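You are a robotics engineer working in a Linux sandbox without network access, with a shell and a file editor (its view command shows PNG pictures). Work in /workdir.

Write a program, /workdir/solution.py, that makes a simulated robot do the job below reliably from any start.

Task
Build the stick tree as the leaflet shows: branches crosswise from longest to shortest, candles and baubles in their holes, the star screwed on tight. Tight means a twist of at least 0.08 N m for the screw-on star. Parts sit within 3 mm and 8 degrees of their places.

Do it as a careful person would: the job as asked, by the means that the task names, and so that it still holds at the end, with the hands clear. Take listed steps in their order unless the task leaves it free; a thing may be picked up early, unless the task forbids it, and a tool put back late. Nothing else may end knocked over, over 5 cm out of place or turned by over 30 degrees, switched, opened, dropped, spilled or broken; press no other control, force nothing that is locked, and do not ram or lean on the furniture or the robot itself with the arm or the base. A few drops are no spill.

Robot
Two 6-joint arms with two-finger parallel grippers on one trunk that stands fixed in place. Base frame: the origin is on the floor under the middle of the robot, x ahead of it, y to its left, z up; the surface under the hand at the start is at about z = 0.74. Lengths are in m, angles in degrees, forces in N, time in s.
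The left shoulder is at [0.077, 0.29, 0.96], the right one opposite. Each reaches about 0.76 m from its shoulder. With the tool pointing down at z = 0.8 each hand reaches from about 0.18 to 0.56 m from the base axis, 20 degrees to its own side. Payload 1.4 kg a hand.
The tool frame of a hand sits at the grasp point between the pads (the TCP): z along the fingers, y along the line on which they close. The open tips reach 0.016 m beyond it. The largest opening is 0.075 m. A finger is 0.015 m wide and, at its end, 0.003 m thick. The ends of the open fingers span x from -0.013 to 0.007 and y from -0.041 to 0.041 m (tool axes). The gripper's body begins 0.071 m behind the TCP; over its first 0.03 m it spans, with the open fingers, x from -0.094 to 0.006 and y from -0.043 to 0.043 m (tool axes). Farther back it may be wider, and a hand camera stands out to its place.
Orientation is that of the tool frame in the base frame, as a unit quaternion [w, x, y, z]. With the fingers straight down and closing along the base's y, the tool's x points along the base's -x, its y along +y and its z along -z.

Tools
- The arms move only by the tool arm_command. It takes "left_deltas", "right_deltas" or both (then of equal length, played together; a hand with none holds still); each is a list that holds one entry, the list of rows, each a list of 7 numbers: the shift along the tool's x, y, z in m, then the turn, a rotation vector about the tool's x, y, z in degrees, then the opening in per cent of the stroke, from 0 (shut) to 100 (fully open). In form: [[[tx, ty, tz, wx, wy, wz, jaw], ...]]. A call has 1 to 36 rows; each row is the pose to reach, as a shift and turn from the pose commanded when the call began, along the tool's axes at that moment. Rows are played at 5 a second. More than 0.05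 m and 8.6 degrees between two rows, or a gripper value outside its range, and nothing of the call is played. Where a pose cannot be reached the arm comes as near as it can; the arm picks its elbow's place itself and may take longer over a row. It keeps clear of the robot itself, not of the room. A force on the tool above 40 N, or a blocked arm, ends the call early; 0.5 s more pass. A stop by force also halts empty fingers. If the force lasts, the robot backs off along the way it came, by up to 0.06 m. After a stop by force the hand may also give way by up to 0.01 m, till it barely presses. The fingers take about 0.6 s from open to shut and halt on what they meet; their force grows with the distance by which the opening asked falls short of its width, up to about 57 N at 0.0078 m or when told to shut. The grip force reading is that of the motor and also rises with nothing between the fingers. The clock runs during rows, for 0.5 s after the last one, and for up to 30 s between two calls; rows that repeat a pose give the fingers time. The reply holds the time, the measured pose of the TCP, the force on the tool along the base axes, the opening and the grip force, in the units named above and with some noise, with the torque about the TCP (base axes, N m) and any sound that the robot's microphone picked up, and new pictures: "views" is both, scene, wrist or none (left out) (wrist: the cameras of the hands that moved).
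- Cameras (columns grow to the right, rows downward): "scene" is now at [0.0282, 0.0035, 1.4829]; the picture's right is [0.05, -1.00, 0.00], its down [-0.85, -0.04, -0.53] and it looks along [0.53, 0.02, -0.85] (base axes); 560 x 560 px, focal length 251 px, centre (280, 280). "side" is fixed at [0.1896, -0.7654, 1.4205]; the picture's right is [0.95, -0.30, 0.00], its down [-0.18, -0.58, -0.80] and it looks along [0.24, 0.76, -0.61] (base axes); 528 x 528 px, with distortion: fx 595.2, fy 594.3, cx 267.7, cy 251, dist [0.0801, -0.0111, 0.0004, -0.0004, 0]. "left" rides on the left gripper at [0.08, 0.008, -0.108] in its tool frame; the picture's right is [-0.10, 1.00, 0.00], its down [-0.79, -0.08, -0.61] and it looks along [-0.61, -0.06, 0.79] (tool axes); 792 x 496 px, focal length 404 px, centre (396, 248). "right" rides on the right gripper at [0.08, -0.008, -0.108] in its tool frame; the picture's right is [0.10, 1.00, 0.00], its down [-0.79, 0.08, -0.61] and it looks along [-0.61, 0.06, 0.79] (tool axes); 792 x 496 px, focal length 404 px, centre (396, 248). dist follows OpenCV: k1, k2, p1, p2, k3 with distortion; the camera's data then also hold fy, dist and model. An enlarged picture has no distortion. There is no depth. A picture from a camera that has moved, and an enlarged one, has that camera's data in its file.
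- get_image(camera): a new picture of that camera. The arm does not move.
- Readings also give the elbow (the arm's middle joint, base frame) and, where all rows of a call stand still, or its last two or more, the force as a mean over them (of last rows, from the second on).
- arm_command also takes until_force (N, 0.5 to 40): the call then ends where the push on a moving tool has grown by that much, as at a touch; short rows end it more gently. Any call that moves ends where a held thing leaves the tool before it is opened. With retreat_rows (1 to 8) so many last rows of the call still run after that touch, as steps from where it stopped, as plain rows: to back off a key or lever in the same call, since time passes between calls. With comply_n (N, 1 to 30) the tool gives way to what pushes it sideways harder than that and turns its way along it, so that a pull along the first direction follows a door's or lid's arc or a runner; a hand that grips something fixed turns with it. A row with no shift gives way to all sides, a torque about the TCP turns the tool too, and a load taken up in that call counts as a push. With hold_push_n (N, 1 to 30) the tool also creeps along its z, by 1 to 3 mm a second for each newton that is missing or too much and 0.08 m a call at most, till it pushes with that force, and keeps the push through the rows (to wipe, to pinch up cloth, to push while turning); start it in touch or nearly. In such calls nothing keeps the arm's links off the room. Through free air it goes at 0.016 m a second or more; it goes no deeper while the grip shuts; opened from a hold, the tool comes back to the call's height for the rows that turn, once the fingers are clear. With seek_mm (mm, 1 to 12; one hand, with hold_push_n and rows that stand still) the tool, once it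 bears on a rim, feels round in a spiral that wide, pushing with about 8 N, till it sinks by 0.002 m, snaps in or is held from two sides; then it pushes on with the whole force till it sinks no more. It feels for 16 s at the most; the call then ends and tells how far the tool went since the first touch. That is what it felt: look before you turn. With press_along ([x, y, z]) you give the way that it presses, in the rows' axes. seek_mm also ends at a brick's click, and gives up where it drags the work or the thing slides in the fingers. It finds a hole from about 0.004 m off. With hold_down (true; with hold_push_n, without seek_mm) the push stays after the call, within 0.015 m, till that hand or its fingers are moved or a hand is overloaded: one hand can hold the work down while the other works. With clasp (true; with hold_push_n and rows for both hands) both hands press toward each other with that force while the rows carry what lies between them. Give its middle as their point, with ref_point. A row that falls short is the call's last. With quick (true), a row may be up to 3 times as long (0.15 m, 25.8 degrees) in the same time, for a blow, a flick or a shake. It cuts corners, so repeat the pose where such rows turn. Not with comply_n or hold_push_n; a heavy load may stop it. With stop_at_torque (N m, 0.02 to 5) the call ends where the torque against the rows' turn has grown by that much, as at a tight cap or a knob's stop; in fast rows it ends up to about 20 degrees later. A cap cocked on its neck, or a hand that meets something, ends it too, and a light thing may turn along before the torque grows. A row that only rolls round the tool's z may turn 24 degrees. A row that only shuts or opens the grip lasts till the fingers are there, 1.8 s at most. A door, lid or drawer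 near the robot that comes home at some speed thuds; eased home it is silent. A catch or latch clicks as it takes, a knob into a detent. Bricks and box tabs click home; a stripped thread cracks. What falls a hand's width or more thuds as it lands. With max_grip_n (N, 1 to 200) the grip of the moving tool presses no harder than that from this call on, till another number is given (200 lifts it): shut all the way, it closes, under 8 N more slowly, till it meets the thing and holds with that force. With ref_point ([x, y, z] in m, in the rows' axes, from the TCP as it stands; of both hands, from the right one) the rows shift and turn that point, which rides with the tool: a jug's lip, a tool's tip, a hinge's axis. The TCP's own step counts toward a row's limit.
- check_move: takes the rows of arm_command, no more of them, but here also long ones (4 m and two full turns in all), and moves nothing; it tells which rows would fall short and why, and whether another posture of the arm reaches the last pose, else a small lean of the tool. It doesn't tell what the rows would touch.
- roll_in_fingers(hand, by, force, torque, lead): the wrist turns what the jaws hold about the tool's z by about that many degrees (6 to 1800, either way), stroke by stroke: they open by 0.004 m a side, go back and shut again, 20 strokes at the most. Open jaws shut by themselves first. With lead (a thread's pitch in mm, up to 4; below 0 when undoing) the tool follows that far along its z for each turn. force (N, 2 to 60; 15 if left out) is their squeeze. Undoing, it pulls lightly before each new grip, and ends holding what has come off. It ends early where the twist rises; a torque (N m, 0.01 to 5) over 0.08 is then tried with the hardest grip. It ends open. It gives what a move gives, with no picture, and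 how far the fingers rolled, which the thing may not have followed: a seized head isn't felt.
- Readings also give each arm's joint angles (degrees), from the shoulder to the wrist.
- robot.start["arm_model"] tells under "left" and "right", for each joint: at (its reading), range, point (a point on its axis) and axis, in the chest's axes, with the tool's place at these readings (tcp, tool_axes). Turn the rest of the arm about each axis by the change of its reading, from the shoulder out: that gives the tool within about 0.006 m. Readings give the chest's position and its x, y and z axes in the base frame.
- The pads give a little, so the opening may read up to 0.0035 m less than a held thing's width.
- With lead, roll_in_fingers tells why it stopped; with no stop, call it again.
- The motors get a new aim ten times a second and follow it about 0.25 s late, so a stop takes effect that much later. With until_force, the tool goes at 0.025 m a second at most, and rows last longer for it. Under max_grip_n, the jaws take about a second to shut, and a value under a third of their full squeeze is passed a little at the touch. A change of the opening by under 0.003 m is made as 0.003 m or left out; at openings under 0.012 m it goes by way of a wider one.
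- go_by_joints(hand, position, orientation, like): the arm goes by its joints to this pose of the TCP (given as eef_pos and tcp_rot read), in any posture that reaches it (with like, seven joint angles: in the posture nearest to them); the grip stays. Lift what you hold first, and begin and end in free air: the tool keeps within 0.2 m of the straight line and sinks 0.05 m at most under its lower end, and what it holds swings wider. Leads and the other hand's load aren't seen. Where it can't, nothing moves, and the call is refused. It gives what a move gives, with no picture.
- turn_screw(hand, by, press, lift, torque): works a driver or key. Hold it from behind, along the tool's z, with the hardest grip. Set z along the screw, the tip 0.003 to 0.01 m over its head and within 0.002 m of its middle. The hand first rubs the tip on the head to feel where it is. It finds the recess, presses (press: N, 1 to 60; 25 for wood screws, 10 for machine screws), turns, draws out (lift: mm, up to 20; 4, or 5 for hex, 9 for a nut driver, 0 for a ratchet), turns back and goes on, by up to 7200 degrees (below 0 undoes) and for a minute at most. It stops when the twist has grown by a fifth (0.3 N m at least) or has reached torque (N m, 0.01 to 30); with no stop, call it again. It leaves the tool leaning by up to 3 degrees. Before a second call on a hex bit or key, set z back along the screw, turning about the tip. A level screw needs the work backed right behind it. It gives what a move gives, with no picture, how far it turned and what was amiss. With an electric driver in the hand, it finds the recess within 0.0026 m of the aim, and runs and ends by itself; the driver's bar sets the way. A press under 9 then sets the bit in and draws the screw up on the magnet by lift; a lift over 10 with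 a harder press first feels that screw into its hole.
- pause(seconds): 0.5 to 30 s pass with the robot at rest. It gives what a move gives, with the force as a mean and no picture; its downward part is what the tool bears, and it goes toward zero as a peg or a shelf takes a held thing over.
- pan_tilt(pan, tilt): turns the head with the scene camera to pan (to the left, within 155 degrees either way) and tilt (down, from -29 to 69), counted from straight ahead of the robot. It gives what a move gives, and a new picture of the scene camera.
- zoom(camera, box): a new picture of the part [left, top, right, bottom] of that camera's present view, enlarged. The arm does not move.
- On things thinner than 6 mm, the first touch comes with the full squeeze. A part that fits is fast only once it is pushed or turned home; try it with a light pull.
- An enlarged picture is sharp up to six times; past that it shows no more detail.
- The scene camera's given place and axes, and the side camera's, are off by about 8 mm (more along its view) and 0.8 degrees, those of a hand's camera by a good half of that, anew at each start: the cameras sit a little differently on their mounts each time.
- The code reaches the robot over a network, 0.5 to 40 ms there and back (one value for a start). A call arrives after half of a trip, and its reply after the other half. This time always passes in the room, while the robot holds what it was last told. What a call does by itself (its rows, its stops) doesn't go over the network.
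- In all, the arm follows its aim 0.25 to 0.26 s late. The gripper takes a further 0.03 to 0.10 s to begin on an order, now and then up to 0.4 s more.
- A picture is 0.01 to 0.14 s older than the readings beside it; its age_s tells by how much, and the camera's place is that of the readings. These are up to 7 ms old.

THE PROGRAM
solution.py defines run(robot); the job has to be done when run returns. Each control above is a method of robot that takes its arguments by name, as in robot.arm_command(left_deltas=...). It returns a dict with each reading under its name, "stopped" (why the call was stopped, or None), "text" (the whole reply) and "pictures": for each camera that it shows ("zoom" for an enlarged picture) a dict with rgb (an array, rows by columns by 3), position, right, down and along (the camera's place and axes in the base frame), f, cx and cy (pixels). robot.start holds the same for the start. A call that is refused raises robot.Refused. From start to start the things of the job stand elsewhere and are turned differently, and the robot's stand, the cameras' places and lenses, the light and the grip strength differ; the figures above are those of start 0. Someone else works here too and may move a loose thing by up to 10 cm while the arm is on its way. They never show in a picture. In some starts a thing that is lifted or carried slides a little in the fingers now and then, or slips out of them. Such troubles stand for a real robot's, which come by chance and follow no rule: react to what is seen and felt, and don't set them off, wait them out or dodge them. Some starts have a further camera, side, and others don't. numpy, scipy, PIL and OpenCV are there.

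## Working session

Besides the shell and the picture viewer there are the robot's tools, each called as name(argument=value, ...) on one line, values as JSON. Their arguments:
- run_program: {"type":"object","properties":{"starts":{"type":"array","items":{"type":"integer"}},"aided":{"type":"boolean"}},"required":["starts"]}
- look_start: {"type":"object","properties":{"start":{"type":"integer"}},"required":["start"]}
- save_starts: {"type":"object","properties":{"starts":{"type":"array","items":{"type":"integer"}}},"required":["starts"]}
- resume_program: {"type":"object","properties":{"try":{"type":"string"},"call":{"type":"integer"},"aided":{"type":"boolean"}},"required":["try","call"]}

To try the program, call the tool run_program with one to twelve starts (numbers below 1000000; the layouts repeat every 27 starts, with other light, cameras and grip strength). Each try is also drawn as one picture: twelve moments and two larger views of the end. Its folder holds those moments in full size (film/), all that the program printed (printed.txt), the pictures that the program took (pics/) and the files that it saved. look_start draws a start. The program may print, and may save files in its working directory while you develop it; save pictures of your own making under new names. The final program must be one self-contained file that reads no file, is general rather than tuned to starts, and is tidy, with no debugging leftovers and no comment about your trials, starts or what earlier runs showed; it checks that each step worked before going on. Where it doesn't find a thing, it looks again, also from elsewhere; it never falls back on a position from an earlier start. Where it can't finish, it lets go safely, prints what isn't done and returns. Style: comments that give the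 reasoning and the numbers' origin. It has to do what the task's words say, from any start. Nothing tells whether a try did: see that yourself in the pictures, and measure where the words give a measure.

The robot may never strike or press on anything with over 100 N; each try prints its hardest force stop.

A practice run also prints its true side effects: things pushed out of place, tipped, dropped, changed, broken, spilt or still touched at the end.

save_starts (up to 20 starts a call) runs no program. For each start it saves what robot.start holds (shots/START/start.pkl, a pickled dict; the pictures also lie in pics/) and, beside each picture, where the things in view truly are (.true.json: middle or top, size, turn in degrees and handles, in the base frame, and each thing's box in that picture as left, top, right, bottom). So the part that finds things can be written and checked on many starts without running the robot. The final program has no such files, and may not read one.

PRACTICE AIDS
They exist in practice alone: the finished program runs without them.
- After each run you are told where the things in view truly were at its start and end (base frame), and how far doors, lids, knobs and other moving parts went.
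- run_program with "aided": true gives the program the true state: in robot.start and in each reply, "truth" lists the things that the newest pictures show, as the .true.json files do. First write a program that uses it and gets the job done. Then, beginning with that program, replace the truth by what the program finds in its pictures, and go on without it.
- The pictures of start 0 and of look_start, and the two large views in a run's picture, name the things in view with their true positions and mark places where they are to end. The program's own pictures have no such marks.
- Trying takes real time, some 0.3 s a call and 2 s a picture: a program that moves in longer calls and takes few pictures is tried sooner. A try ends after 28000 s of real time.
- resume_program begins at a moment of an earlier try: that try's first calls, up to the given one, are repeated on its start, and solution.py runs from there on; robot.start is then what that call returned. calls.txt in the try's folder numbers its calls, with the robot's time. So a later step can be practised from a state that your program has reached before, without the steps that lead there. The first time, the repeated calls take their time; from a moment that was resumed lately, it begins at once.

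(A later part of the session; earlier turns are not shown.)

```bash
cd /workdir; cat src/rig.py; cat src/arm.py
```

```text
# ---------------------------------------------------------------- moving and looking


# How far a held part may lie from where it was last seen, in the tool's axes: the pads keep it centred and aligned.
GRIPPED = ((0.0015, 0.0005, 0.0015), (1, 2, 1))
SLIDING = ((0.005, 0.0005, 0.005), (1.5, 5, 1.5))


class Trouble(Exception):
    """A step did not go as it was planned."""


def in_axes(R, covariance):
    """A covariance of shift and turn, turned by R."""
    M = np.kron(np.eye(2), R)
    return M @ doubt_matrix(covariance) @ M.T


class Rig:
    """The robot, with what is known of its arms and of the table."""

    def __init__(self, robot):
        self.robot = robot
        self.arms = {hand: Arm(hand, robot.start) for hand in HANDS}
        self.rng = np.random.default_rng(1)
        self.bench = self.head = self.head_lens = None

    def other(self, arm):
        return self.arms[OTHER[arm.hand]]

    def note(self, reply, moved=None, path=()):
        for arm in self.arms.values():
            if arm.hand + "_eef_pos" in reply:
                arm.moved(list(path) if arm is moved else [], read_angles(reply, arm.hand))
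                arm.opening = max(0.0, reply[arm.hand + "_gripper_width"])
        return reply

    def anchor(self, arm, aim):
        """Rows count from the commanded pose, which only this call sets outright."""
        T = forward(arm.hand, np.clip(aim, JOINT_LOW + 0.01, JOINT_HIGH - 0.01))
        x, y, z, w = Rotation.from_matrix(T[:3, :3]).as_quat().tolist()
        self.note(self.robot.go_by_joints(hand=arm.hand, position=T[:3, 3].tolist(), orientation=[w, x, y, z]))
        arm.aim, arm.adrift = inverse(arm.hand, T), False

    def play(self, arm, aims, jaw=None, **options):
        """Command these motor angles, a row each."""
        arm.jaw = arm.jaw if jaw is None else min(jaw, FULL_OPENING)
        rows, last = [], arm.aim
        for aim in aims:
            aim = np.clip(aim, JOINT_LOW + 0.003, JOINT_HIGH - 0.003)
            far, turn = gap(forward(arm.hand, last), forward(arm.hand, aim))
            n = 1 + int(max(far / 0.047, turn / 8.0))  # under the limits for a row
            rows += [last + (aim - last) * (i + 1) / n for i in range(n)]
            last = aim
        for chunk in (rows[i:i + 36] for i in range(0, len(rows), 36)):
            back, deltas, path = inv(forward(arm.hand, arm.aim)), [], [arm.read]
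            down, up = (arm.lead(going, chunk[-1]) for going in (-1, 1))
            for aim in chunk:
                D = back @ forward(arm.hand, aim)
                deltas.append([*D[:3, 3].tolist(), *np.degrees(rotvec(D[:3, :3])).tolist(), 100 * arm.jaw / FULL_OPENING])
                path.append(np.clip(path[-1], aim - up, aim - down))
            reply = self.robot.arm_command(**{arm.hand + "_deltas": [deltas]}, **options)
            # Over a long way the rows tell best how a joint came to rest; over a short one the readings do.
            path = np.where(np.ptp(path, axis=0) > 0.02, np.array(path) - path[-1] + read_angles(reply, arm.hand), arm.read)
            self.note(reply, arm, path)
            arm.aim = chunk[-1]
            self.check(reply)
        return reply

    def check(self, reply):
        """A call that ends early leaves both arms commanded to about where they are."""
        cut_short = reply["stopped"] or "out of reach" in reply["text"]
        for arm in self.arms.values() if cut_short else ():
            arm.aim, arm.adrift = arm.read.copy(), True
        for arm in self.arms.values():
            if arm.held and arm.opening < 0.003:  # no part is thinner than its stem, 6 mm
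                name, arm.held = arm.held.name, None
                raise Trouble(f"the {name} slipped out of the fingers")
        if cut_short:
            raise Trouble(reply["stopped"] or "an arm fell short")

    def glide(self, arm, path, free=True, **options):
        """Follow true joint angles, a row each, with the command leading each joint by its lag. The wrist is slow
        and needs two more rows at the end. A move that is `free` of all touch shows how large the lags are."""
        start = turning = arm.q
        going, aims, steps = np.zeros(6), [], np.diff([start] + path, axis=0)
        for q, step in zip(path, steps):
            way = np.sign(q - turning) * (abs(q - turning) > 0.002)
            going = np.where(way != 0, way, going)
            turning = np.where((q - turning) * going > 0, q, turning)
            aims.append(arm.motors(q) - arm.model[LASH] * np.where(going != 0, going, arm.lash) + arm.lead(going, q, step))
        reply = self.play(arm, aims + 2 * aims[-1:], **options)
        if free:
            # A joint that had hardly any way to go at the end may not have moved at all.
            run_up = ((path[-1] - np.array([start] + path)) * going).max(0)
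            going = going * (run_up > 1.5 * np.sqrt(np.diag(arm.scatter(arm.q))))
            arm.lash = np.where(going != 0, going, arm.lash)
            DEV.log.note('lag', hand=arm.hand, going=going, q=arm.q, lag=arm.aim - arm.read, told=arm.lead(going, arm.q, steps[-1]), way=abs(arm.q - start).max(), last=steps[-1], held=arm.held and arm.held.name, load=arm.lead(going, arm.q) - arm.lag_terms(going, arm.q, 0.0) @ arm.lag)
            arm.learn_lag(going, abs(arm.q - start).max(), steps[-1])
        return reply

    def obstacles(self, arm, but=()):
        return Solids(self.bench.things(but) + self.bench.room, self.other(arm).beads())

    def travel(self, arm, goal, jaw=None):
        """Go through free air to true joint angles, the slower the closer things are."""
        solids = Solids(self.bench.things() + self.bench.room + [self.bench.carpet], self.other(arm).beads())
        carried = arm.carried(None if jaw is None else max(jaw, arm.opening))
        way = None
        unsure = math.sqrt(np.trace(arm.camera().doubt[:3, :3]))
        for margin in (0.022 + unsure, 0.01 + unsure):
            way = way or find_way(arm.q, goal, lambda q: arm.beads(q, carried), arm.room, solids, margin, self.rng)
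        if way is None:
            raise Trouble(f"no free way for the {arm.hand} arm")
        path, step = [], 0.008
        for a, b in zip(way, way[1:]):
            s = 0.0
            while s < 1:
                beads = arm.beads(a + s * (b - a), carried)
                rate = max(100 * np.linalg.norm(arm.beads(a + (s + 0.01) * (b - a), carried) - beads, axis=1).max(), 1e-6)
                step = min(0.045, step + 0.015, 0.006 + 0.6 * max(solids.gap(beads), 0), 0.01 + 0.5 * (1 - s) * rate)
                s = min(1.0, s + step / rate)
                path.append(a + s * (b - a))
        self.glide(arm, path, jaw=jaw)
        DEV.say('travel', arm.hand, len(path), 'rows, miss', (difference(arm.tool(), arm.tool(goal))[:3] * 1000).round(1), np.degrees(arm.q - goal).round(2), arm.held and arm.held.name)

    def line(self, arm, T, step=0.01, **options):
        """Take the tool straight to a pose."""
        start = arm.tool()
        far, turn = gap(start, T)
        n = 1 + int(max(far, turn / 400) / step)
        path = [arm.solve(blend(start, T, (i + 1) / n)) for i in range(n)]
        if min(arm.room(q) for q in path) < -1:
            raise Trouble(f"a straight way is out of the {arm.hand} arm's reach")
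        return self.glide(arm, path, **options)

    def run_up(self, arm, q, away=UP):
        """A small step back from joint angles q, toward `away`, from which every joint has a way to go.

        Each command lands with a scatter that the joints share. It cancels at the tool only if all of them
        move; with one of them stuck, the others put the tool some millimetres off."""
        J = jacobian(arm.hand, q)
        steps = np.random.default_rng(0).normal(size=(3000, 6)) * (1, 1, 1, 2, 2, 2) + (*away, 0, 0, 0)
        backs = steps @ np.linalg.pinv(J, 0.01).T
        backs *= (2.2 * np.sqrt(np.diag(arm.scatter(q))) / abs(backs)).max(1, keepdims=True)
        steps = backs @ J.T
        along = np.maximum(steps[:, :3] @ away, 0.001)
        aside = np.linalg.norm(steps[:, :3] - along[:, None] * away, axis=1)
        return backs[np.argmin(aside + 0.25 * along + 0.05 * np.linalg.norm(steps[:, 3:], axis=1))]

    def settle(self, arm, T, point=(0, 0, 0), within=(0.001, 0.001, 0.001), tries=6, away=UP):
        """Bring a point of the tool to where it is at pose T, by the readings, in as many short run-ups as
        it takes. Returns what is still missing."""
        q = arm.solve(T)
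        if arm.room(q) < -1:
            raise Trouble(f"a pose is out of the {arm.hand} arm's reach")
        back = q + self.run_up(arm, q, away)
        for attempt in range(tries + 1):
            miss = apply(T, point) - apply(arm.tool(), point)
            DEV.say('   settle', (miss * 1000).round(1), 'back', (difference(arm.tool(back), T)[:3] * 1000).round(1) if not attempt else '')
            if attempt == tries or (abs(miss) < within).all() and gap(T, arm.tool())[1] < 1.2:
                return miss
            self.glide(arm, [back, back, q])

    def set_jaw(self, arm, *openings, **options):
        """Take the jaws through these openings, a row each."""
        rows = [[0, 0, 0, 0, 0, 0, 100 * min(1.0, max(0.0, opening / FULL_OPENING))] for opening in openings]
        arm.jaw = rows[-1][6] / 100 * FULL_OPENING
        self.check(self.note(self.robot.arm_command(**{arm.hand + "_deltas": [rows]}, **options)))

    def covers(self, cameras=None):
        return [Cover(arm.beads(carried=arm.carried(held=False)), 0.002, (cameras or {}).get(arm.hand))
                for arm in self.arms.values()]

    def hand_picture(self, arm):
        picture = self.robot.get_image(camera=arm.hand)["pictures"][arm.hand]
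        arm.moved([], nearest_angles(arm.hand, told_pose(picture) @ inv(arm.told_mount), arm.read))
        return picture

    def head_view(self, points, size=None):
        """An enlarged picture from the head that holds the points, stitched from several if need be."""
        f, centre, width = self.head_lens
        local = apply(inv(self.head.T), points)
        uv = centre + f * local[:, :2] / local[:, 2:]
        size = size or int(np.clip(np.ptp(uv, axis=0).max(), width / 6 + 1, width))
        edges = []
        for low, high in zip(np.clip(uv.min(0), 0, width), np.clip(uv.max(0), 0, width)):
            n = max(1, int(np.ceil((high - low - 12) / (size - 10))))
            starts = np.linspace(low, high - size, n) if n > 1 else np.array([(low + high - size) / 2])
            edges.append(np.clip(starts, 0, width - size).astype(int).tolist())
        pictures = [self.robot.zoom(camera="scene", box=[x, y, x + size, y + size])["pictures"]["zoom"]
                    for x, y in itertools.product(*edges)]
        return View(stitched(pictures), self.head)

    def find_held(self, arm, views, others):
        """A part may have slid between the pads, and pivoted about the line on which they close."""
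        tool, best = arm.tool(), None
        views = [view.fixed() for view in views]
        for pivot in (None, 0, 7, -7, 15, -15, 25, -25, 40, -40):
            T = tool @ turned(arm.grip, (0, np.radians(pivot or 0), 0), np.array([0, 0, 0.008]))
            guess = Thing(arm.held.shape, T, in_axes(tool[:3, :3], GRIPPED if pivot is None else SLIDING))
            traces = fit([(view, guess) for view in views], others, 0 if pivot is None else 0.008, (3, 2, 1.2), 5)
            score = agreement(traces) * min(1, sum(t.n for t in traces) / 30)
            if best is None or score > best[0] + 0.04:
                best = score, guess.T
            if best[0] > 0.82:
                break
        DEV.say('   held', arm.held.name, '%.2f' % best[0], pivot, (difference(inv(tool) @ best[1], arm.grip) * 1000).round(1))
        return best[1]

    def look(self, arms, head_at=None):
        """Fit all that the hands' cameras show, and the head's around `head_at`: the arms' models, the parts and
        what is held are brought up to date. Each part gets `seen`, its count of edge points, and `score`."""
        pictures = [self.hand_picture(arm) for arm in arms]
        cameras = {hand: arm.camera() for hand, arm in self.arms.items()}
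        views = [View(picture, cameras[arm.hand]) for arm, picture in zip(arms, pictures)]
        if head_at is not None:
            views.append(self.head_view(head_at + 0.1 * np.array([(0, -1, 0.3), (0, 1, -1)])))
        holders = [arm for arm in self.arms.values() if arm.held]
        covers = self.covers(cameras) + self.bench.room[1:]
        for arm in holders:
            arm.held.T = self.find_held(arm, views, self.bench.things() + covers)
            arm.held.carrier, arm.held.doubt = cameras[arm.hand], in_axes(arm.tool()[:3, :3], GRIPPED)
        things = self.bench.things() + [arm.held for arm in holders]
        before = [t.T for t in things]
        pairs = [(view, t) for view in views for t in things if view.shows(t)]
        unsure = max(leeway(view, self.bench.fixed[0]) for view in views) > 0.008
        traces = fit(pairs, things + covers, None, (5, 4, 2, 1.2) if unsure else (3, 1.8, 1.2))
        trusted = all(agreement([t for t in traces if t.view is view]) > 0.45 for view in views[:len(arms)])
        for thing, T in zip(things, before):
            own = [t for t in traces if t.thing is thing]
            thing.seen, thing.score = sum(t.n for t in own), agreement(own)
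            if thing.carrier is None and thing.doubt is not None:
                if surprise(thing, T) > 25:
                    thing.score = 0.0
                if trusted and thing.score > 0.65:
                    thing.doubt = thing.covariance + doubt_matrix(FLAT_DRIFT if thing is self.bench.foot else DRIFT)
                else:
                    thing.T = T
        for arm in holders:
            if arm.held.score > 0.4:
                arm.grip = arm.mount @ inv(cameras[arm.hand].T) @ arm.held.T
            arm.held.carrier = None
        for arm in arms if trusted else ():
            if hasattr(cameras[arm.hand], "covariance"):
                arm.learn(cameras[arm.hand])
        DEV.look(self, views, traces)
        return trusted
# ---------------------------------------------------------------- where an arm truly is

# The readings miss the true hand by degrees. Pictures of known things show that this model leaves about
# 0.4 mm: its terms, with the mean and spread that they have before the first picture.
OFFSET, SAG, LASH, BASE, MOUNT = (slice(6 * i, 6 * i + 6) for i in range(5))
MODEL_MEAN = np.concatenate([
    np.radians([0, 0.25, -0.1, 0, 0, 0]),                      # zero of each joint
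    np.radians([0, 0.04, 0.02, 0.62, 1.0, 0.3]),               # its give for each N m of weight
    np.radians([-0.17, -0.06, -0.02, -0.04, -0.07, -0.06]),    # half its backlash
    np.zeros(3), np.radians([0, -0.9, 0]),                     # the shoulder's place and tilt
    [0.0001, -0.0005, -0.0003], np.zeros(3)])                  # the camera on the hand, beyond its fit to the fingers
MODEL_SPREAD = np.concatenate([
    np.radians([1.0, 0.6, 0.7, 2.2, 2.0, 2.5]), np.radians([0.001, 0.03, 0.06, 0.2, 0.5, 0.3]),
    np.radians([0.02, 0.02, 0.02, 0.02, 0.03, 0.02]), [0.011, 0.008, 0.003], np.radians([0.2, 0.4, 0.01]),
    [0.0003] * 3, np.radians([0.1] * 3)])
UNMODELLED = np.radians([0.035, 0.02, 0.02, 0.04, 0.05, 0.05])
# A joint comes to rest behind its command. The terms of that lag in degrees, as fitted to some hundred moves,
# and their spread from one robot to the next.
LAG_MEAN, LAG_SPREAD = np.radians([
    ([0.34, 0.26, 0.84, 0.49, 0.49, 0.54], [0.08, 0.15, 0.15, 0.1, 0.1, 0.1]),      # friction
    ([0, 0.096, 0, 0.45, 1.3, 0], [0.001, 0.015, 0.02, 0.1, 0.3, 0.001]),           # more of it for each N m of weight
    ([0, 0.03, 0.08, 0.055, 0.1, 0.06], [0.01, 0.02, 0.03, 0.03, 0.03, 0.03]),      # and for each degree of the last row
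    ([0, -0.1, 0.49, 0, 0, 0], [0.03, 0.1, 0.15, 0.08, 0.05, 0.05]),                # a bias
    ([0, 0, 0.057, 0, -0.2, 0], [0.001, 0.015, 0.03, 0.1, 0.2, 0.001]),             # more of it for each N m
    ([0] * 6, [0.08, 0.12, 0.15, 0.12, 0.1, 0.1]),                                  # what holds only here, going up
    ([0] * 6, [0.08, 0.12, 0.15, 0.12, 0.1, 0.1]),                                  # and going down
]).transpose(1, 0, 2).reshape(2, -1)
NEARBY = slice(30, 42)
SCATTER = np.array([0.0007] * 3 + [0.0014] * 3)  # m and radians by which the same command lands differently each time
STIFFNESS = np.array([80, 80, 80, 10, 10, 10])  # N m for each radian that a joint lies behind its command
DENSITY = 550  # of wood, for the weight of what is held


def read_pose(reply, hand):
    w, x, y, z = reply[hand + "_tcp_rot"]
    return pose(Rotation.from_quat([x, y, z, w]).as_matrix(), reply[hand + "_eef_pos"])


def nearest_angles(hand, T, q):
    """Joint angles that suit both a pose, read to 0.05 mm and 0.04 degrees, and angles read to 0.03 degrees."""
    weight = np.array([10, 10, 10, 0.7, 0.7, 0.7])
    A = jacobian(hand, q) * weight[:, None]
    return q + np.linalg.solve(A.T @ A + np.eye(6), A.T @ (weight * difference(T, forward(hand, q))))


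def read_angles(reply, hand):
    a = reply[hand + "_joint angles"]  # of seven joints; the third is not there
    q = (-SIDE[hand] * a[0], a[1], 90 - a[3], a[4] - 90, SIDE[hand] * (a[5] - 90), SIDE[hand] * a[6])
    return nearest_angles(hand, read_pose(reply, hand), np.radians(q))


def weight_on_joints(hand, q):
    """The torque (N m) of the links' rough weights about each joint."""
    T, points, axes = chain(hand, q)
    torque = np.zeros(6)
    for mass, centre, joints in ((1.0, (points[1] + points[2]) / 2, 2), (1.6, 0.45 * points[2] + 0.55 * points[3], 3),
                                 (0.5, points[4], 4), (0.8, apply(T, (-0.04, 0, -0.11)), 6)):
        lever = centre - points[:joints]
        torque[:joints] += 9.81 * mass * (lever[:, 0] * axes[:joints, 1] - lever[:, 1] * axes[:joints, 0])
    return torque


def spread_at(point):
    """Turns a shift and a turn about the origin into the shift at `point` and that turn."""
    M = np.eye(6)
    M[:3, 3:] = cross(np.eye(3), point).T
    return M


class Arm:
    """One arm: its motors' angles, and the model that tells from them where the hand truly is."""

    def __init__(self, hand, start):
        self.hand = hand
        self.read = read_angles(start, hand)
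        self.aim, self.adrift = self.read.copy(), True  # the commanded angles, and whether they are only roughly known
        self.lash = np.zeros(6)  # -1 to 1: the side of its backlash at which each joint lies
        self.lag, self.lag_doubt = LAG_MEAN.copy(), np.diag(LAG_SPREAD ** 2)
        self.opening = self.jaw = FULL_OPENING  # as measured and as commanded
        self.camera_mount = self.told_mount = inv(read_pose(start, hand)) @ told_pose(start["pictures"][hand])
        self.model, self.doubt = MODEL_MEAN.copy(), np.diag(MODEL_SPREAD ** 2)
        self.shoulder = np.array([SHOULDER_X, SIDE[hand] * SHOULDER_Y, SHOULDER_Z])
        self.held = self.grip = None  # a part in the fingers, and its pose in the tool's frame
        self.adopt()

    def adopt(self):
        base, mount = self.model[BASE], self.model[MOUNT]
        self.base = shifted(turned(np.eye(4), base[3:], self.shoulder), base[:3])
        self.from_base = inv(self.base)
        self.mount = self.camera_mount @ pose(rot(mount[3:]), mount[:3])

    def error(self, q, lash=0.0):
        return self.model[OFFSET] + self.model[SAG] * weight_on_joints(self.hand, q) + self.model[LASH] * lash

    @property
    def q(self):
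        """The true joint angles; all plans are made in these."""
        return self.read + self.error(self.read, self.lash)

    def motors(self, q):
        return q - self.error(q - self.model[OFFSET])

    def lag_terms(self, going, q, step):
        weight, speed = weight_on_joints(self.hand, q), np.minimum(np.degrees(abs(step)), 3)
        terms = going, going * abs(weight), going * speed, 1, weight, going > 0, going < 0
        return np.hstack([np.diag(term * np.ones(6)) for term in terms])

    def lead(self, going, q, step=0.0):
        """How far the command has to lead each joint to move it down (-1) or up (1), or to let it rest (0)."""
        lead = self.lag_terms(going, q, step) @ self.lag
        if self.held:
            T, points, axes = chain(self.hand, q)
            centre = apply(T @ self.grip, self.held.shape.bounds[0])
            lead += 9.81 * DENSITY * self.held.shape.volume * cross(axes, centre - points)[:, 2] / STIFFNESS
        return lead

    def scatter(self, q):
        """The covariance with which the joints' commands land."""
        spread = np.linalg.pinv(jacobian(self.hand, q), 0.01) * SCATTER
        return spread @ spread.T + np.radians(0.05) ** 2 * np.eye(6)

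    def learn_lag(self, going, way, step):
        """A Kalman step from where the joints came to rest after a way through free air, `way` radians long."""
        keep = np.ones(len(self.lag))
        keep[NEARBY] = math.exp(-0.03 - way)
        self.lag *= keep
        self.lag_doubt = np.outer(keep, keep) * self.lag_doubt + np.diag((1 - keep ** 2) * LAG_SPREAD ** 2)
        q, moving = self.q, going != 0
        H = self.lag_terms(going, q, step)[moving]
        news = (self.aim - self.read - self.lead(going, q, step))[moving]
        spread = H @ self.lag_doubt @ H.T + self.scatter(q)[np.ix_(moving, moving)]
        if news @ np.linalg.solve(spread, news) < 40:  # else the hand has met something
            gain = self.lag_doubt @ H.T @ np.linalg.inv(spread)
            self.lag, self.lag_doubt = self.lag + gain @ news, self.lag_doubt - gain @ H @ self.lag_doubt

    def tool(self, q=None):
        return self.base @ forward(self.hand, self.q if q is None else q)

    def solve(self, T):
        return inverse(self.hand, self.from_base @ T)

    def room(self, q):
        return -90.0 if q is None else room_in_joints(q - self.model[OFFSET])

    def carried(self, opening=None, held=True):
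        """The beads of the hand, and of what it holds, in the tool's frame."""
        beads = hand_beads(self.hand, self.opening if opening is None else opening)
        return np.vstack([beads, moved_beads(self.grip, self.held.shape.beads)]) if held and self.held else beads

    def beads(self, q=None, carried=None):
        return moved_beads(self.base, arm_beads(self.hand, self.q if q is None else q,
                                                self.carried() if carried is None else carried))

    def moved(self, path, read):
        """Follow the backlash along the way that the motors went."""
        for a, b in zip([self.read] + path, path + [read]):
            self.lash = np.clip(self.lash - (b - a) / np.minimum(self.model[LASH], -2e-4), -1, 1)
        self.read = read

    def camera_terms(self):
        """The camera's pose, its change with the model's terms, and the spread that the model leaves."""
        q = self.q
        tool = self.tool(q)
        T = tool @ self.mount
        joints = spread_at(T[:3, 3] - tool[:3, 3]) @ jacobian(self.hand, q)
        H = np.hstack([joints, joints * weight_on_joints(self.hand, self.read), joints * self.lash,
                       spread_at(T[:3, 3] - self.shoulder), np.kron(np.eye(2), T[:3, :3])])
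        return T, H, joints * UNMODELLED ** 2 @ joints.T + np.diag([1e-4 ** 2] * 3 + [2e-4 ** 2] * 3)

    def camera(self):
        T, H, rest = self.camera_terms()
        return Thing(None, T, H @ self.doubt @ H.T + rest, self.hand)

    def learn(self, camera):
        """A Kalman step from a fitted camera. The fit began with this model's doubt, which is taken out again."""
        T, H, rest = self.camera_terms()
        before = H @ self.doubt @ H.T + rest
        gain = self.doubt @ H.T @ np.linalg.inv(before)
        self.model = self.model + gain @ difference(camera.T, T)
        self.doubt = self.doubt - gain @ (before - camera.covariance) @ gain.T
        self.adopt()
```

```bash
cd /workdir; cat src/survey.py; cat src/parts.py; cat src/x9.py src/x7.py src/x4.py src/x6.py
```

```text
# ---------------------------------------------------------------- finding the parts

BOARD_TOP = 0.749  # the task gives the table at 0.74; the arms' calibration takes up any difference


def stitched(pictures):
    """Enlarged pictures from one camera as one picture, blended where they overlap."""
    f = pictures[0]["f"]
    spans = np.array([[-p["cx"], -p["cy"], p["rgb"].shape[1] - p["cx"], p["rgb"].shape[0] - p["cy"]]
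                      for p in pictures]) * [[f / p["f"]] for p in pictures]
    corner = spans[:, :2].min(0)
    size = tuple(int(v) for v in spans[:, 2:].max(0) - corner)
    total = np.zeros((size[1], size[0], 4), np.float32)
    for picture, span in zip(pictures, spans):
        ramps = [np.minimum(np.arange(1, n + 1), np.arange(n, 0, -1)) for n in picture["rgb"].shape[:2]]
        weight = np.outer(*ramps).astype(np.float32)[..., None]
        k = f / picture["f"]
        move = np.column_stack([k * np.eye(2), span[:2] - corner + (k - 1) / 2])
        total += cv2.warpAffine(np.dstack([picture["rgb"] * weight, weight]), move, size)
    rgb = np.rint(total[..., :3] / np.maximum(total[..., 3:], 1e-6)).astype(np.uint8)
    return dict(pictures[0], rgb=rgb, cx=-corner[0], cy=-corner[1])


def patches(mask, least):
    """The pixels (column, row) of each connected patch with at least so many, largest first."""
    count, labels, stats, _ = cv2.connectedComponentsWithStats(mask.astype(np.uint8))
    found = []
    for i in sorted(range(1, count), key=lambda i: -stats[i, 4]):
        x, y, w, h, area = stats[i]
        if area >= least:
            found.append(np.argwhere(labels[y:y + h, x:x + w] == i)[:, ::-1] + (x, y))
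    return found


def silhouettes(view, things, grow=0):
    """The pixels that the things cover."""
    mask = np.zeros(view.rgb.shape[:2], np.uint8)
    for thing in things:
        for corners in thing.shape.corners:
            uv, depth = view.project(apply(thing.T, corners))
            if depth.min() > 0.02:
                cv2.fillConvexPoly(mask, cv2.convexHull(np.rint(uv).astype(np.int32)), 1)
    return cv2.dilate(mask, np.ones((2 * grow + 1,) * 2, np.uint8)) > 0


def agreement(traces):
    """The share of all the traces' points that lie on a clear colour step."""
    weights = [t.weight.sum() for t in traces]
    return float(np.dot(weights, [t.agreement() for t in traces]) / max(sum(weights), 8))


def best_fit(views, guesses, others, search, keep=3):
    """The guess that suits the views best once it is fitted, with its agreement."""
    if len(guesses) > keep:
        def promise(guess):
            traces = [Trace(view, guess, others, max(4, view.pixels(search / 2, guess.p)), 5) for view in views]
            return sum(t.weight.sum() * t.best_shift(1)[1] for t in traces if t.n) / max(8, sum(t.weight.sum() for t in traces))
        guesses = sorted(guesses, key=promise, reverse=True)[:keep]
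    scores = []
    for guess in guesses:
        before, pairs = guess.T, [(view, guess) for view in views]
        scores.append(agreement(fit(pairs, others, search, (3, 2, 1.2), 5)) - 0.006 * surprise(guess, before))
    return guesses[int(np.argmax(scores))], max(scores)


def find_foot(view):
    """The foot's pose from the red patch that comes nearest to its plate's size, or None."""
    found = []
    for pixels in patches(paint_match(view.soft, "red") > 0.5, 100):
        (x, y), sides, angle = cv2.minAreaRect(view.on_level(pixels, BOARD_TOP + 0.018)[:, :2].astype(np.float32))
        found.append((abs(np.array(sides) - 0.118).max(), pose(rot_z(wrap(angle, 90)), (x, y, BOARD_TOP))))
    misfit, T = min(found, key=lambda f: f[0], default=(1, None))
    return T if misfit < 0.025 else None


class Bench:
    """All that is known of the table: what is fixed, the loose parts and the parts that are built in."""

    def __init__(self, frame):
        self.frame = frame
        self.fixed = fixtures(frame)
        self.room = [surroundings(frame), robot_stand()]
        self.foot = part("foot", frame.copy(), None)
        self.loose, self.built = [], []
        # Ways through free air keep over the height of a lying part, in case one is not known.
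        self.carpet = Thing(Shape().box((1.2, 3.0), -0.3, BRANCH_HEIGHT, (0.385, 0)), frame)

    def things(self, but=()):
        return [t for t in self.fixed + [self.foot] + self.built + self.loose if not any(t is b for b in but)]

    def floor(self, p):
        """The height of the board or table under a point."""
        x, y, _ = apply(inv(self.frame), p)
        return BOARD_TOP if -0.170 < x < 0.149 and abs(y) < 0.4 else BOARD_TOP - BOARD_HEIGHT

    def on_floor(self, view, uv, height):
        """Where a sight line is `height` above the board or table."""
        return view.on_level(uv, self.floor(view.on_level(uv, BOARD_TOP + height)) + height)

    def on_table(self, p):
        x, y, _ = apply(inv(self.frame), p)
        return -0.26 < x < 0.45 and abs(y) < 0.75 and not (x > 0.26 and -0.03 < y < 0.43)  # not on the leaflet

    def rack_holes(self):
        """Poses of an ornament in each hole of the racks."""
        return [rack.T @ pose(None, (0, y, RACK_HEIGHT - STEM_LENGTH))
                for rack in self.fixed if rack.name == "rack" for y in RACK_HOLES]

    def unexplained(self, view, mask, least, covers):
        """Patches in a mask, of at least `least` square metres, that no known thing accounts for."""
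        found = []
        for pixels in patches(mask & ~silhouettes(view, [t for t in self.things() if t.name != "board"], 2), 12):
            p = view.on_level(pixels.mean(0), BOARD_TOP + 0.01)
            area = len(pixels) * (np.linalg.norm(p - view.camera.p) / view.f) ** 2
            ahead = (p - view.camera.p) @ view.camera.T[:3, 2] > 0
            if ahead and area > least and self.on_table(p) and not hidden(view.camera.p, p[None], covers, 0)[0]:
                found.append((pixels, area))
        return found

    def branch_guesses(self, view, names, covers):
        """For each square hole in green, and each green patch, the branches that could lie there."""
        for pixels, _ in self.unexplained(view, paint_match(view.soft, "green") > 0.5, 4e-4, covers):
            mask = np.zeros(view.rgb.shape[:2], np.uint8)
            mask[pixels[:, 1], pixels[:, 0]] = 1
            filled = np.zeros_like(mask)
            cv2.drawContours(filled, cv2.findContours(mask, cv2.RETR_EXTERNAL, cv2.CHAIN_APPROX_SIMPLE)[0], -1, 1, -1)
            scale = view.f / np.linalg.norm(view.on_level(pixels.mean(0), BOARD_TOP) - view.camera.p)
            dark = (filled > 0) & (view.soft[..., 1] < 0.5 * np.percentile(view.soft[mask > 0, 1], 70))
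            holes = [h.mean(0) for h in patches(dark, 6e-5 * scale ** 2) if np.ptp(h, axis=0).max() < 0.024 * scale]
            for seed, height in [(h, BRANCH_HEIGHT) for h in holes] + [(pixels.mean(0), 0.013)]:
                # Its heading is the one along which a strip stays green farthest to both sides.
                p = view.on_level(seed, BOARD_TOP + height)
                yaws, steps = np.radians(np.arange(0, 180, 1.5)), np.arange(-0.14, 0.1401, 0.002)
                along = np.column_stack([np.cos(yaws), np.sin(yaws), 0 * yaws])[:, None, None]
                strip = p + along * steps[:, None, None] + np.cross(UP, along) * np.array([-0.009, 0.009])[:, None]
                uv = np.clip(np.rint(view.project(strip)[0]).astype(int), 0, view.size - 1)
                green = filled[uv[..., 1], uv[..., 0]].all(2)
                reach = np.array([side[:, len(steps) // 2:].cumprod(1).sum(1) for side in (green, green[:, ::-1])])
                best = np.flatnonzero(reach.sum(0) >= reach.sum(0).max() - 2)
                yaw = np.degrees(np.angle(np.exp(2j * yaws[best]).sum()) / 2)
                lengths = 0.004 * reach[:, best].max(1) - 0.006
                rolls = (0,) if height == BRANCH_HEIGHT else (0, np.pi / 2)
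                yield [part(name, pose(rot_z(yaw) @ rot([roll, 0, 0]), (*p[:2], BOARD_TOP + 0.009)))
                       for name in names for roll in rolls if abs(SHAPES[name].length - lengths).min() < 0.02]

    def guesses(self, view, kind, names, covers):
        """Groups of poses, each group for one place where a part of this kind may be."""
        if kind == "branch":
            yield from self.branch_guesses(view, names, covers)
        elif kind == "rod":
            yield [part(kind, self.fixed[0].T.copy(), SEATED)]
        elif kind == "candle":
            yield from ([part(kind, T, SEATED)] for T in self.rack_holes())
        elif kind == "bauble":
            for pixels, area in self.unexplained(view, paint_match(view.soft, "red") > 0.5, 0.8e-4, covers):
                if area < 6e-4:
                    p = self.on_floor(view, pixels.mean(0), BALL_CENTRE)
                    yield [part(kind, pose(None, p - BALL_CENTRE * UP))]
        elif kind == "star":
            # In bright light the star is as pale as the wood, but always yellower than what is round it.
            yellow = np.clip(view.soft[..., :2].min(2) - view.soft[..., 2], 0, 255).astype(np.uint8)
            mask = yellow > cv2.medianBlur(yellow, 2 * int(0.08 * view.f) + 1) + 22.0
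            for pixels, area in self.unexplained(view, mask, 4e-4, covers):
                p = self.on_floor(view, pixels.mean(0), 0.010) - 0.004 * UP
                turns = [rot_z(yaw) @ LYING @ rot_z(90) for yaw in range(0, 360, 12)]
                if area < 25e-4:
                    yield [part(kind, pose(R, p - 0.032 * R[:, 2])) for R in turns]

    def find_tree(self, view, covers):
        """Follow the foot, with all that is built on it, if it has been pushed."""
        tries = []
        for search in (0.004, 0.03, 0.11):
            foot = self.foot.copy(((search, search, 0.0001), (0.02, 0.02, 5)))
            riders = [Thing(t.shape, t.T.copy(), carrier=foot) for t in self.built]
            tries.append((agreement(fit([(view, foot)], riders + self.fixed + covers, search, (5, 3, 2, 1.2), 5)), foot.T))
            if tries[-1][0] > 0.7:
                break
        score, T = max(tries, key=lambda t: t[0])
        if score > 0.45 and (gap(T, self.foot.T)[0] > 0.002 or gap(T, self.foot.T)[1] > 2):
            for thing in self.built:
                thing.T, thing.doubt = T @ inv(self.foot.T) @ thing.T, TOUCHED
            self.foot.T, self.foot.doubt = T, SLID

    def look_over(self, view, wanted, covers):
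        """Bring the parts up to date from a view. `wanted` names all that should lie about."""
        covers = covers + self.room[1:]
        self.find_tree(view, covers)
        for thing in list(self.loose):
            trace, = fit([(view, thing.copy(NUDGED))], self.things([thing]) + covers, 0, (1.5,), 5)
            if trace.n > 0.4 * trace.expected > 0 and trace.agreement() < 0.7:
                self.loose.remove(thing)
        for kind in ("branch", "star", "bauble", "candle", "rod"):
            for _ in range(2):  # a part that lies against another shows better once that one is known
                missing = [name for name in self.missing(wanted) if name.startswith(kind)]
                groups = self.guesses(view, kind, sorted(set(missing)), covers) if missing else ()
                found = [best_fit([view], group, self.things() + covers, 0.004, 4) for group in groups if group]
                for thing, score in sorted(found, key=lambda f: -f[1]):
                    if score > 0.45 and thing.name in missing and not self.taken(thing):
                        thing.score = score
                        self.loose.append(thing)
                        missing.remove(thing.name)

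    def missing(self, wanted):
        return list((Counter(wanted) - Counter(t.name for t in self.loose)).elements())

    def taken(self, thing):
        """Whether another part already fills this one's middle."""
        middle = np.append(apply(thing.T, thing.shape.beads[:, :3].mean(0)), 0)[None]
        return bool(self.loose + self.built) and Solids(self.loose + self.built).gap(middle) < 0.001
# ---------------------------------------------------------------- the kit
# Sizes are measured from enlarged pictures of the parts. Each part's z is its upright direction.

BRANCH_LENGTHS = (0.250, 0.225, 0.200, 0.175, 0.150, 0.125, 0.100, 0.075)
BRANCH_WIDTH, BRANCH_HEIGHT, SQUARE_HOLE = 0.028, 0.020, 0.013
ORNAMENT_ON = {0: "candle", 1: "candle", 4: "bauble", 5: "bauble"}  # by the branch's level, as on the leaflet
ROUND_HOLE, HOLE_FROM_END = 0.0067, 0.011
SOCKET_TOP, SOCKET_DEPTH, BOARD_HEIGHT = 0.060, 0.040, 0.009
ROD_WIDTH, ROD_SHAFT, ROD_NECK, ROD_LENGTH = 0.012, 0.198, 0.202, 0.212
STEM_WIDTH, STEM_LENGTH, CHAMFER = 0.006, 0.013, 0.0013
CANDLE_WIDTH, CANDLE_TOP, FLAME_TOP = 0.013, 0.0485, 0.064
BALL_RADIUS, BALL_CENTRE = 0.0095, 0.0217
STAR_OUTER, STAR_INNER, STAR_TIP, STAR_THICKNESS, STAR_CENTRE = 0.0282, 0.0139, 0.0015, 0.012, 0.034
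STAR_SPAN, SLEEVE_WIDTH = 0.0548, 0.016  # the span is that across two tips
RACK_HEIGHT, RACK_HOLES = 0.0147, (-0.0825, -0.0275, 0.0275, 0.0825)


def foot_shape():
    s = Shape().prism(oblong(0.114), 0, 0.020, "red", radius=0.003, low_weight=0.3)
    s.prism(oblong(0.0378), 0.020, SOCKET_TOP, "brown", low="seam", radius=0.0003)
    s.hole(oblong(0.0131), SOCKET_TOP, "brown")
    return s.box((0.114, 0.114), 0, 0.020).box((0.0378, 0.0378), 0.020, SOCKET_TOP)


def block_shape(x, y, height, holes=()):
    s = Shape().prism(oblong(x, y), 0, height, "brown", low_weight=0.3).box((x, y), 0, height)
    for at in holes:
        s.hole(circle(ROUND_HOLE, (0, at)), height, "brown")
    return s


def rod_shape():
    s = Shape().prism(oblong(ROD_WIDTH), 0.002, ROD_SHAFT, "wood")
    s.prism(oblong(0.75 * ROD_WIDTH), 0, 0.002, "any", taper=1 / 0.75, high=None)
    s.prism(oblong(ROD_WIDTH), ROD_SHAFT, ROD_NECK, "wood", taper=0.75, low=None)
    s.prism(circle(0.006), ROD_NECK, ROD_LENGTH - 0.0013, "brass", smooth=True, low=None, high=None)
    s.prism(circle(0.006), ROD_LENGTH - 0.0013, ROD_LENGTH, "brass", taper=0.6, smooth=True, low=None)
    return s.box((ROD_WIDTH, ROD_WIDTH), 0, ROD_NECK).post(0.006, ROD_NECK, ROD_LENGTH)


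def branch_shape(level):
    length = BRANCH_LENGTHS[level]
    s = Shape().prism(oblong(length, BRANCH_WIDTH), -BRANCH_HEIGHT / 2, BRANCH_HEIGHT / 2, "green", radius=0.0004,
                      end_weight=3)  # only the ends tell the branches apart
    for up in (1, -1):
        s.hole(oblong(SQUARE_HOLE), up * BRANCH_HEIGHT / 2, "green", up, weight=3)
    for end in (-1, 1) if level in ORNAMENT_ON else ():
        s.hole(circle(ROUND_HOLE, (end * (length / 2 - HOLE_FROM_END), 0)), BRANCH_HEIGHT / 2, "green")
    s.length = length
    return s.box((length, BRANCH_WIDTH), -BRANCH_HEIGHT / 2, BRANCH_HEIGHT / 2)


def stem_shape():
    s = Shape().prism(circle(STEM_WIDTH), CHAMFER, STEM_LENGTH, "wood", smooth=True, low=None, high=None)
    s.prism(circle(STEM_WIDTH / 1.5), 0, CHAMFER, "wood", taper=1.5, smooth=True, high=None)
    return s.post(STEM_WIDTH, 0, STEM_LENGTH)


def candle_shape():
    s = stem_shape().prism(circle(CANDLE_WIDTH), STEM_LENGTH, CANDLE_TOP, "white", smooth=True)
    s.prism(circle(0.0045), CANDLE_TOP, 0.054, "flame", taper=1.5, smooth=True, low=None, high=None)
    s.prism(circle(0.0068), 0.054, FLAME_TOP, "flame", taper=0.25, smooth=True, low=None, high=None)
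    return s.post(CANDLE_WIDTH, STEM_LENGTH, CANDLE_TOP).post(0.007, CANDLE_TOP, FLAME_TOP)


def bauble_shape():
    s = stem_shape().ball((0, 0, BALL_CENTRE), BALL_RADIUS, "red")
    return s.post(2 * BALL_RADIUS, BALL_CENTRE - BALL_RADIUS, BALL_CENTRE + BALL_RADIUS)


def star_shape():
    """The star stands in its x-z plane, on the mouth of its sleeve."""
    frame, half = pose(rot([np.pi / 2, 0, 0]), (0, 0, STAR_CENTRE)), STAR_THICKNESS / 2
    arms = [pose(rot_z(90 + 72 * i)) for i in range(5)]
    notch = STAR_INNER * np.array([math.cos(math.pi / 5), math.sin(math.pi / 5), 0])
    ray = np.array([(STAR_OUTER, -STAR_TIP / 2, 0), (STAR_OUTER, STAR_TIP / 2, 0), notch])
    outline = np.vstack([apply(arm, ray) for arm in arms])[:, :2]
    s = Shape().prism(outline, -half, half, "yellow", convex=False, frame=frame)
    for arm in arms:
        s.lump(apply(frame @ arm, [p + z * UP for p in (*ray, notch * (1, -1, 1), -notch * (1, 0, 0)) for z in (-half, half)]))
        s.box((0.018, 0.014), -half, half, (0.009, 0), frame @ arm).box((0.01, 0.006), -half, half, (0.023, 0), frame @ arm)
    s.prism(circle(SLEEVE_WIDTH), 0, 0.014, "brass", smooth=True, high=None)
    s.prism(circle(SLEEVE_WIDTH), 0.014, 0.021, "brass", taper=0.55, smooth=True, low=None, high=None)
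    return s.hole(circle(0.0063), 0, "brass", -1).post(SLEEVE_WIDTH, 0, 0.02)


SHAPES = {"foot": foot_shape(), "rod": rod_shape(), "candle": candle_shape(), "bauble": bauble_shape(), "star": star_shape()}
SHAPES.update({f"branch {i + 1}": branch_shape(i) for i in range(len(BRANCH_LENGTHS))})

# How far a fit may move a part (m along, degrees about the base axes): one that was just found, one that
# stands in a hole, and one that was measured before.
FOUND = ((0.01, 0.01, 0.004), (6, 6, 10))
SEATED = ((0.001, 0.001, 0.0005), (1, 1, 2))
NUDGED = (0.001, 1)
TOUCHED = ((0.002, 0.002, 0.001), (1.5, 1.5, 2.5))  # the play in the holes lets the parts of the tree shift so far
DRIFT = (0.0003, 0.3)  # added after each look, so that old pictures fade
FLAT_DRIFT = ((0.0003, 0.0003, 0.00001), (0.002, 0.002, 0.3))
SLID = ((0.002, 0.002, 0.0001), (0.02, 0.02, 1.5))  # the foot, once the tree has been touched


def part(name, T, doubt=FOUND):
    return Thing(SHAPES[name], T, doubt, name)


LYING = rot([0, np.pi / 2, 0])  # lays a part's upright direction along x


def resting(name):
    """A turn in which a part rests on a level top, and how high its origin is then."""
    return {"rod": (LYING, ROD_WIDTH / 2), "candle": (LYING, CANDLE_WIDTH / 2), "bauble": (np.eye(3), 0.0),
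            "star": (LYING @ rot_z(90), SLEEVE_WIDTH / 2)}.get(name, (np.eye(3), BRANCH_HEIGHT / 2))


def fixtures(frame):
    """The rod's holder, the racks and the board, in the frame of the place where the foot is set out."""
    def at(x, y):
        return frame @ pose(None, (x, y, 0))

    rack = block_shape(0.027, 0.205, RACK_HEIGHT, RACK_HOLES)
    board = Shape().prism(oblong(0.319, 0.800), -BOARD_HEIGHT, 0, "wood", low=None).box((0.319, 0.800), -0.03, 0)
    return [Thing(block_shape(0.032, 0.036, 0.0297), at(0.125, 0.075), name="holder"),
            Thing(rack, at(0.1233, 0.2477), name="rack"), Thing(rack, at(0.1233, -0.2477), name="rack"),
            Thing(board, at(-0.0105, 0), name="board")]


def surroundings(frame):
    """What the arms have to keep off besides the kit: the table, the peg, the leaflet, the tray and the walls."""
    s = Shape().box((1.2, 3.0), -0.3, -BOARD_HEIGHT, (0.385, 0)).post(0.006, -0.003, 0.009, (0.123, -0.075))
    s.box((0.25, 0.46), 0, 0.12, (0.39, 0.197)).box((0.2, 0.46), 0, 0.28, (0.43, 0.197))
    s.box((0.13, 0.11), -0.02, 0.02, (0.25, -0.185))
    s.box((0.2, 3.0), 0, 1.0, (0.57, 0)).box((3.0, 0.2), -0.5, 1.0, (0, 0.75))
    return Thing(s, frame, name="room")


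def robot_stand():
    """The plate that the arms stand on, and the post of the head."""
    s = Shape().box((0.26, 0.86), 0.82, 0.895, (0.035, 0)).post(0.09, 0.85, 1.6).post(0.2, 1.4, 1.62, (0.02, 0))
    s.lump(list(itertools.product((-0.095, 0.168), (-0.43, 0.43), (0.82, 0.895))))
    return Thing(s, np.eye(4), name="stand")
def report(job, arm, star, tag, reply=None):
    rod, foot, top = job.seats[0].thing, job.bench.foot, job.seats[8].thing
    DEV.say(tag, 'star rel', ((star.p - top.p - 0.01 * UP) * 1000).round(2), 'yaw %.1f' % heading(star.T[:, 0]), 'tilt', np.degrees(star.T[:2, 2]).round(1), 'sc %.2f %d' % (star.score, star.seen),
            'top yaw %.1f foot yaw %.1f' % (heading(top.T[:, 0]), heading(foot.T[:, 0])), 'top off', ((top.p - foot.p)[:2] * 1000).round(1), 'op', arm.opening,
            reply and (reply[arm.hand + '_ft_force'], reply[arm.hand + '_wrist_torque'], reply['stopped']))

def run(robot):
    robot = DEV.log = _Log(robot)
    job = DEV.load(Job, robot, '/workdir/runs/021_start18/state_turned_405.pkl')
    arm = job.arms['right']; star, arm.held = arm.held, None
    top = job.seats[8].thing
    job.set_jaw(arm, 0.054, 0.06, 0.075, 0.075)
    job.line(arm, stand_off(arm.tool()), 0.008)
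    job.bench.built.append(star); job.seats[17].thing = star
    job.touched(); star.doubt = ((0.003,) * 3, (3, 3, 5))
    job.look([arm, job.other(arm)]); report(job, arm, star, 'released')
    job.park(job.other(arm))
    middle = heading(star.p - arm.shoulder)
    def tool(az):
        R = tool_axes(az, 60)
        return pose(R, apply(star.T, 0.0427 * UP) - R @ (-0.004, 0, 0.006))
    def swing(a, b, **kw):
        n = 3 + int(abs(b - a) / 6)
        s = (1 - np.cos(np.linspace(0, np.pi, n + 1)[1:])) / 2
        return job.glide(arm, [arm.solve(tool(a + (b - a) * t)) for t in s], **kw)
    now = None
    for stroke in range(30):
        start = middle + 10 + wrap(heading(star.T[:, 0]) - middle - 10, 90)
        if now is None:
            job.travel(arm, arm.solve(stand_off(tool(start))))
            job.line(arm, tool(start), 0.008)
        else:
            swing(now, start)
        job.look([arm]); report(job, arm, star, 'ready %d az %.0f miss %s' % (stroke, start, (difference(arm.tool(), tool(start))[:3] * 1000).round(1)))
        if stroke % 4 == 0: DEV.save(job, 'stroke%d' % stroke)
        job.set_jaw(arm, 0, 0, 0, max_grip_n=8)
        before = arm.tool(); yaw0 = heading(top.T[:, 0])
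        try:
            r = swing(start, middle - 45, free=False, stop_at_torque=0.15)
        except Trouble as t:
            r = None; DEV.say('STOP', t)
        DEV.say('   swung', 'op', arm.opening, r and (r['right_ft_force'], r['right_wrist_torque'], [l for l in r['text'].split('\n') if 'sound' in l]), (difference(arm.tool(), tool(middle - 45))[:3] * 1000).round(1))
        now = heading(arm.tool()[:, 2])
        star.T = pose(rot_z(now - start) @ star.T[:3, :3], star.p)
        job.set_jaw(arm, 0.075, 0.075, 0.075)
        job.touched(); star.doubt = ((0.002,) * 3, (2, 2, 6)); top.doubt = ((0.002, 0.002, 0.001), (1.5, 1.5, 5))
        job.look([arm]); report(job, arm, star, '   after')
        if abs(heading(top.T[:, 0])) > 14 or star.score < 0.4: break
def report(job, arm, star, tag, reply=None):
    rod, foot, top = job.seats[0].thing, job.bench.foot, job.seats[8].thing
    rel = apply(star.T, (0, 0, 0)) - apply(rod.T, ROD_NECK * UP)
    DEV.say(tag, 'star rel', (rel * 1000).round(2), 'yaw %.1f' % heading(star.T[:, 0]), 'tilt', np.degrees(star.T[:2, 2]).round(1), 'sc %.2f %d rod %.2f %d' % (star.score, star.seen, rod.score, rod.seen),
            'above top %.2f' % (1000 * (star.p - top.p)[2] - 10), 'top yaw %.1f foot yaw %.1f' % (heading(top.T[:, 0]), heading(foot.T[:, 0])), 'top off', ((top.p - foot.p)[:2] * 1000).round(1),
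            reply and (reply[arm.hand + '_ft_force'], reply[arm.hand + '_wrist_torque'], reply['stopped']))

def run(robot):
    robot = DEV.log = _Log(robot)
    job = DEV.load(Job, robot, '/workdir/runs/015_start18/state_tree_364.pkl')
    seat = job.seats[17]
    for i in range(3):
        try:
            place = job.fetch(seat); break
        except Trouble as t:
            DEV.say('TROUBLE', t); job.recover()
    arm, star, rod = place.arm, place.arm.held, seat.on.thing
    def over(height, turn=0):
        return pose(rot_z(-turn) @ place.T[:3, :3], apply(rod.T, ROD_NECK * UP) + height * UP)
    job.travel(arm, arm.solve(over(seat.depth + 0.012) @ inv(arm.grip)))
    eyes = job.watch(place, 0.02, [over(seat.depth + h)[:3, 3] for h in (-0.006, 0.002, 0.02)], SWING), None
    job.line_up(arm, lambda: over(seat.depth + 0.0035), (0.0006, 0.0006, 0.0015), eyes, rod)
    report(job, arm, star, 'lined up')
    DEV.save(job, 'starhover')
    for h in (-0.003, -0.006):
        r = job.line(arm, over(seat.depth + h) @ inv(arm.grip), free=False)
        job.touched(); job.look(*eyes)
        report(job, arm, star, 'lowered %s' % h, r)
    height = (star.p - apply(rod.T, ROD_NECK * UP))[2]
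    for a in (0, 30, 60):
        path = [arm.solve(over(height - 0.003, a + b) @ inv(arm.grip)) for b in (2, 7, 15, 23, 28, 30)]
        r = job.glide(arm, path, free=False)
        job.touched(); job.look(*eyes)
        report(job, arm, star, 'turned %s' % (a + 30), r)
    DEV.save(job, 'turned')
    r = job.line(arm, shifted(arm.tool(), 0.004 * UP), 0.002, free=False)
    job.touched(); job.look(*eyes)
    report(job, arm, star, 'pulled', r)
def run(robot):
    robot = DEV.log = _Log(robot)
    job = Job(robot)
    job.wake()
    DEV.save(job, 'awake')
    try:
        for seat in job.seats[:9]:
            job.fill(seat)
            DEV.save(job, seat.name.replace(' ', ''))
        job.survey()
        DEV.save(job, 'tree')
    except Trouble as trouble:
        print('FAILED', trouble)
def run(robot):
    robot = DEV.log = _Log(robot)
    job = DEV.load(Job, robot, '/workdir/runs/015_start12/state_tree_330.pkl')
    for i in (11, 10, 12, 9, 15, 14, 16):
        try:
            job.fill(job.seats[i])
            DEV.save(job, 'seat%d' % i)
        except Trouble as trouble:
            print('FAILED', i, trouble)
```

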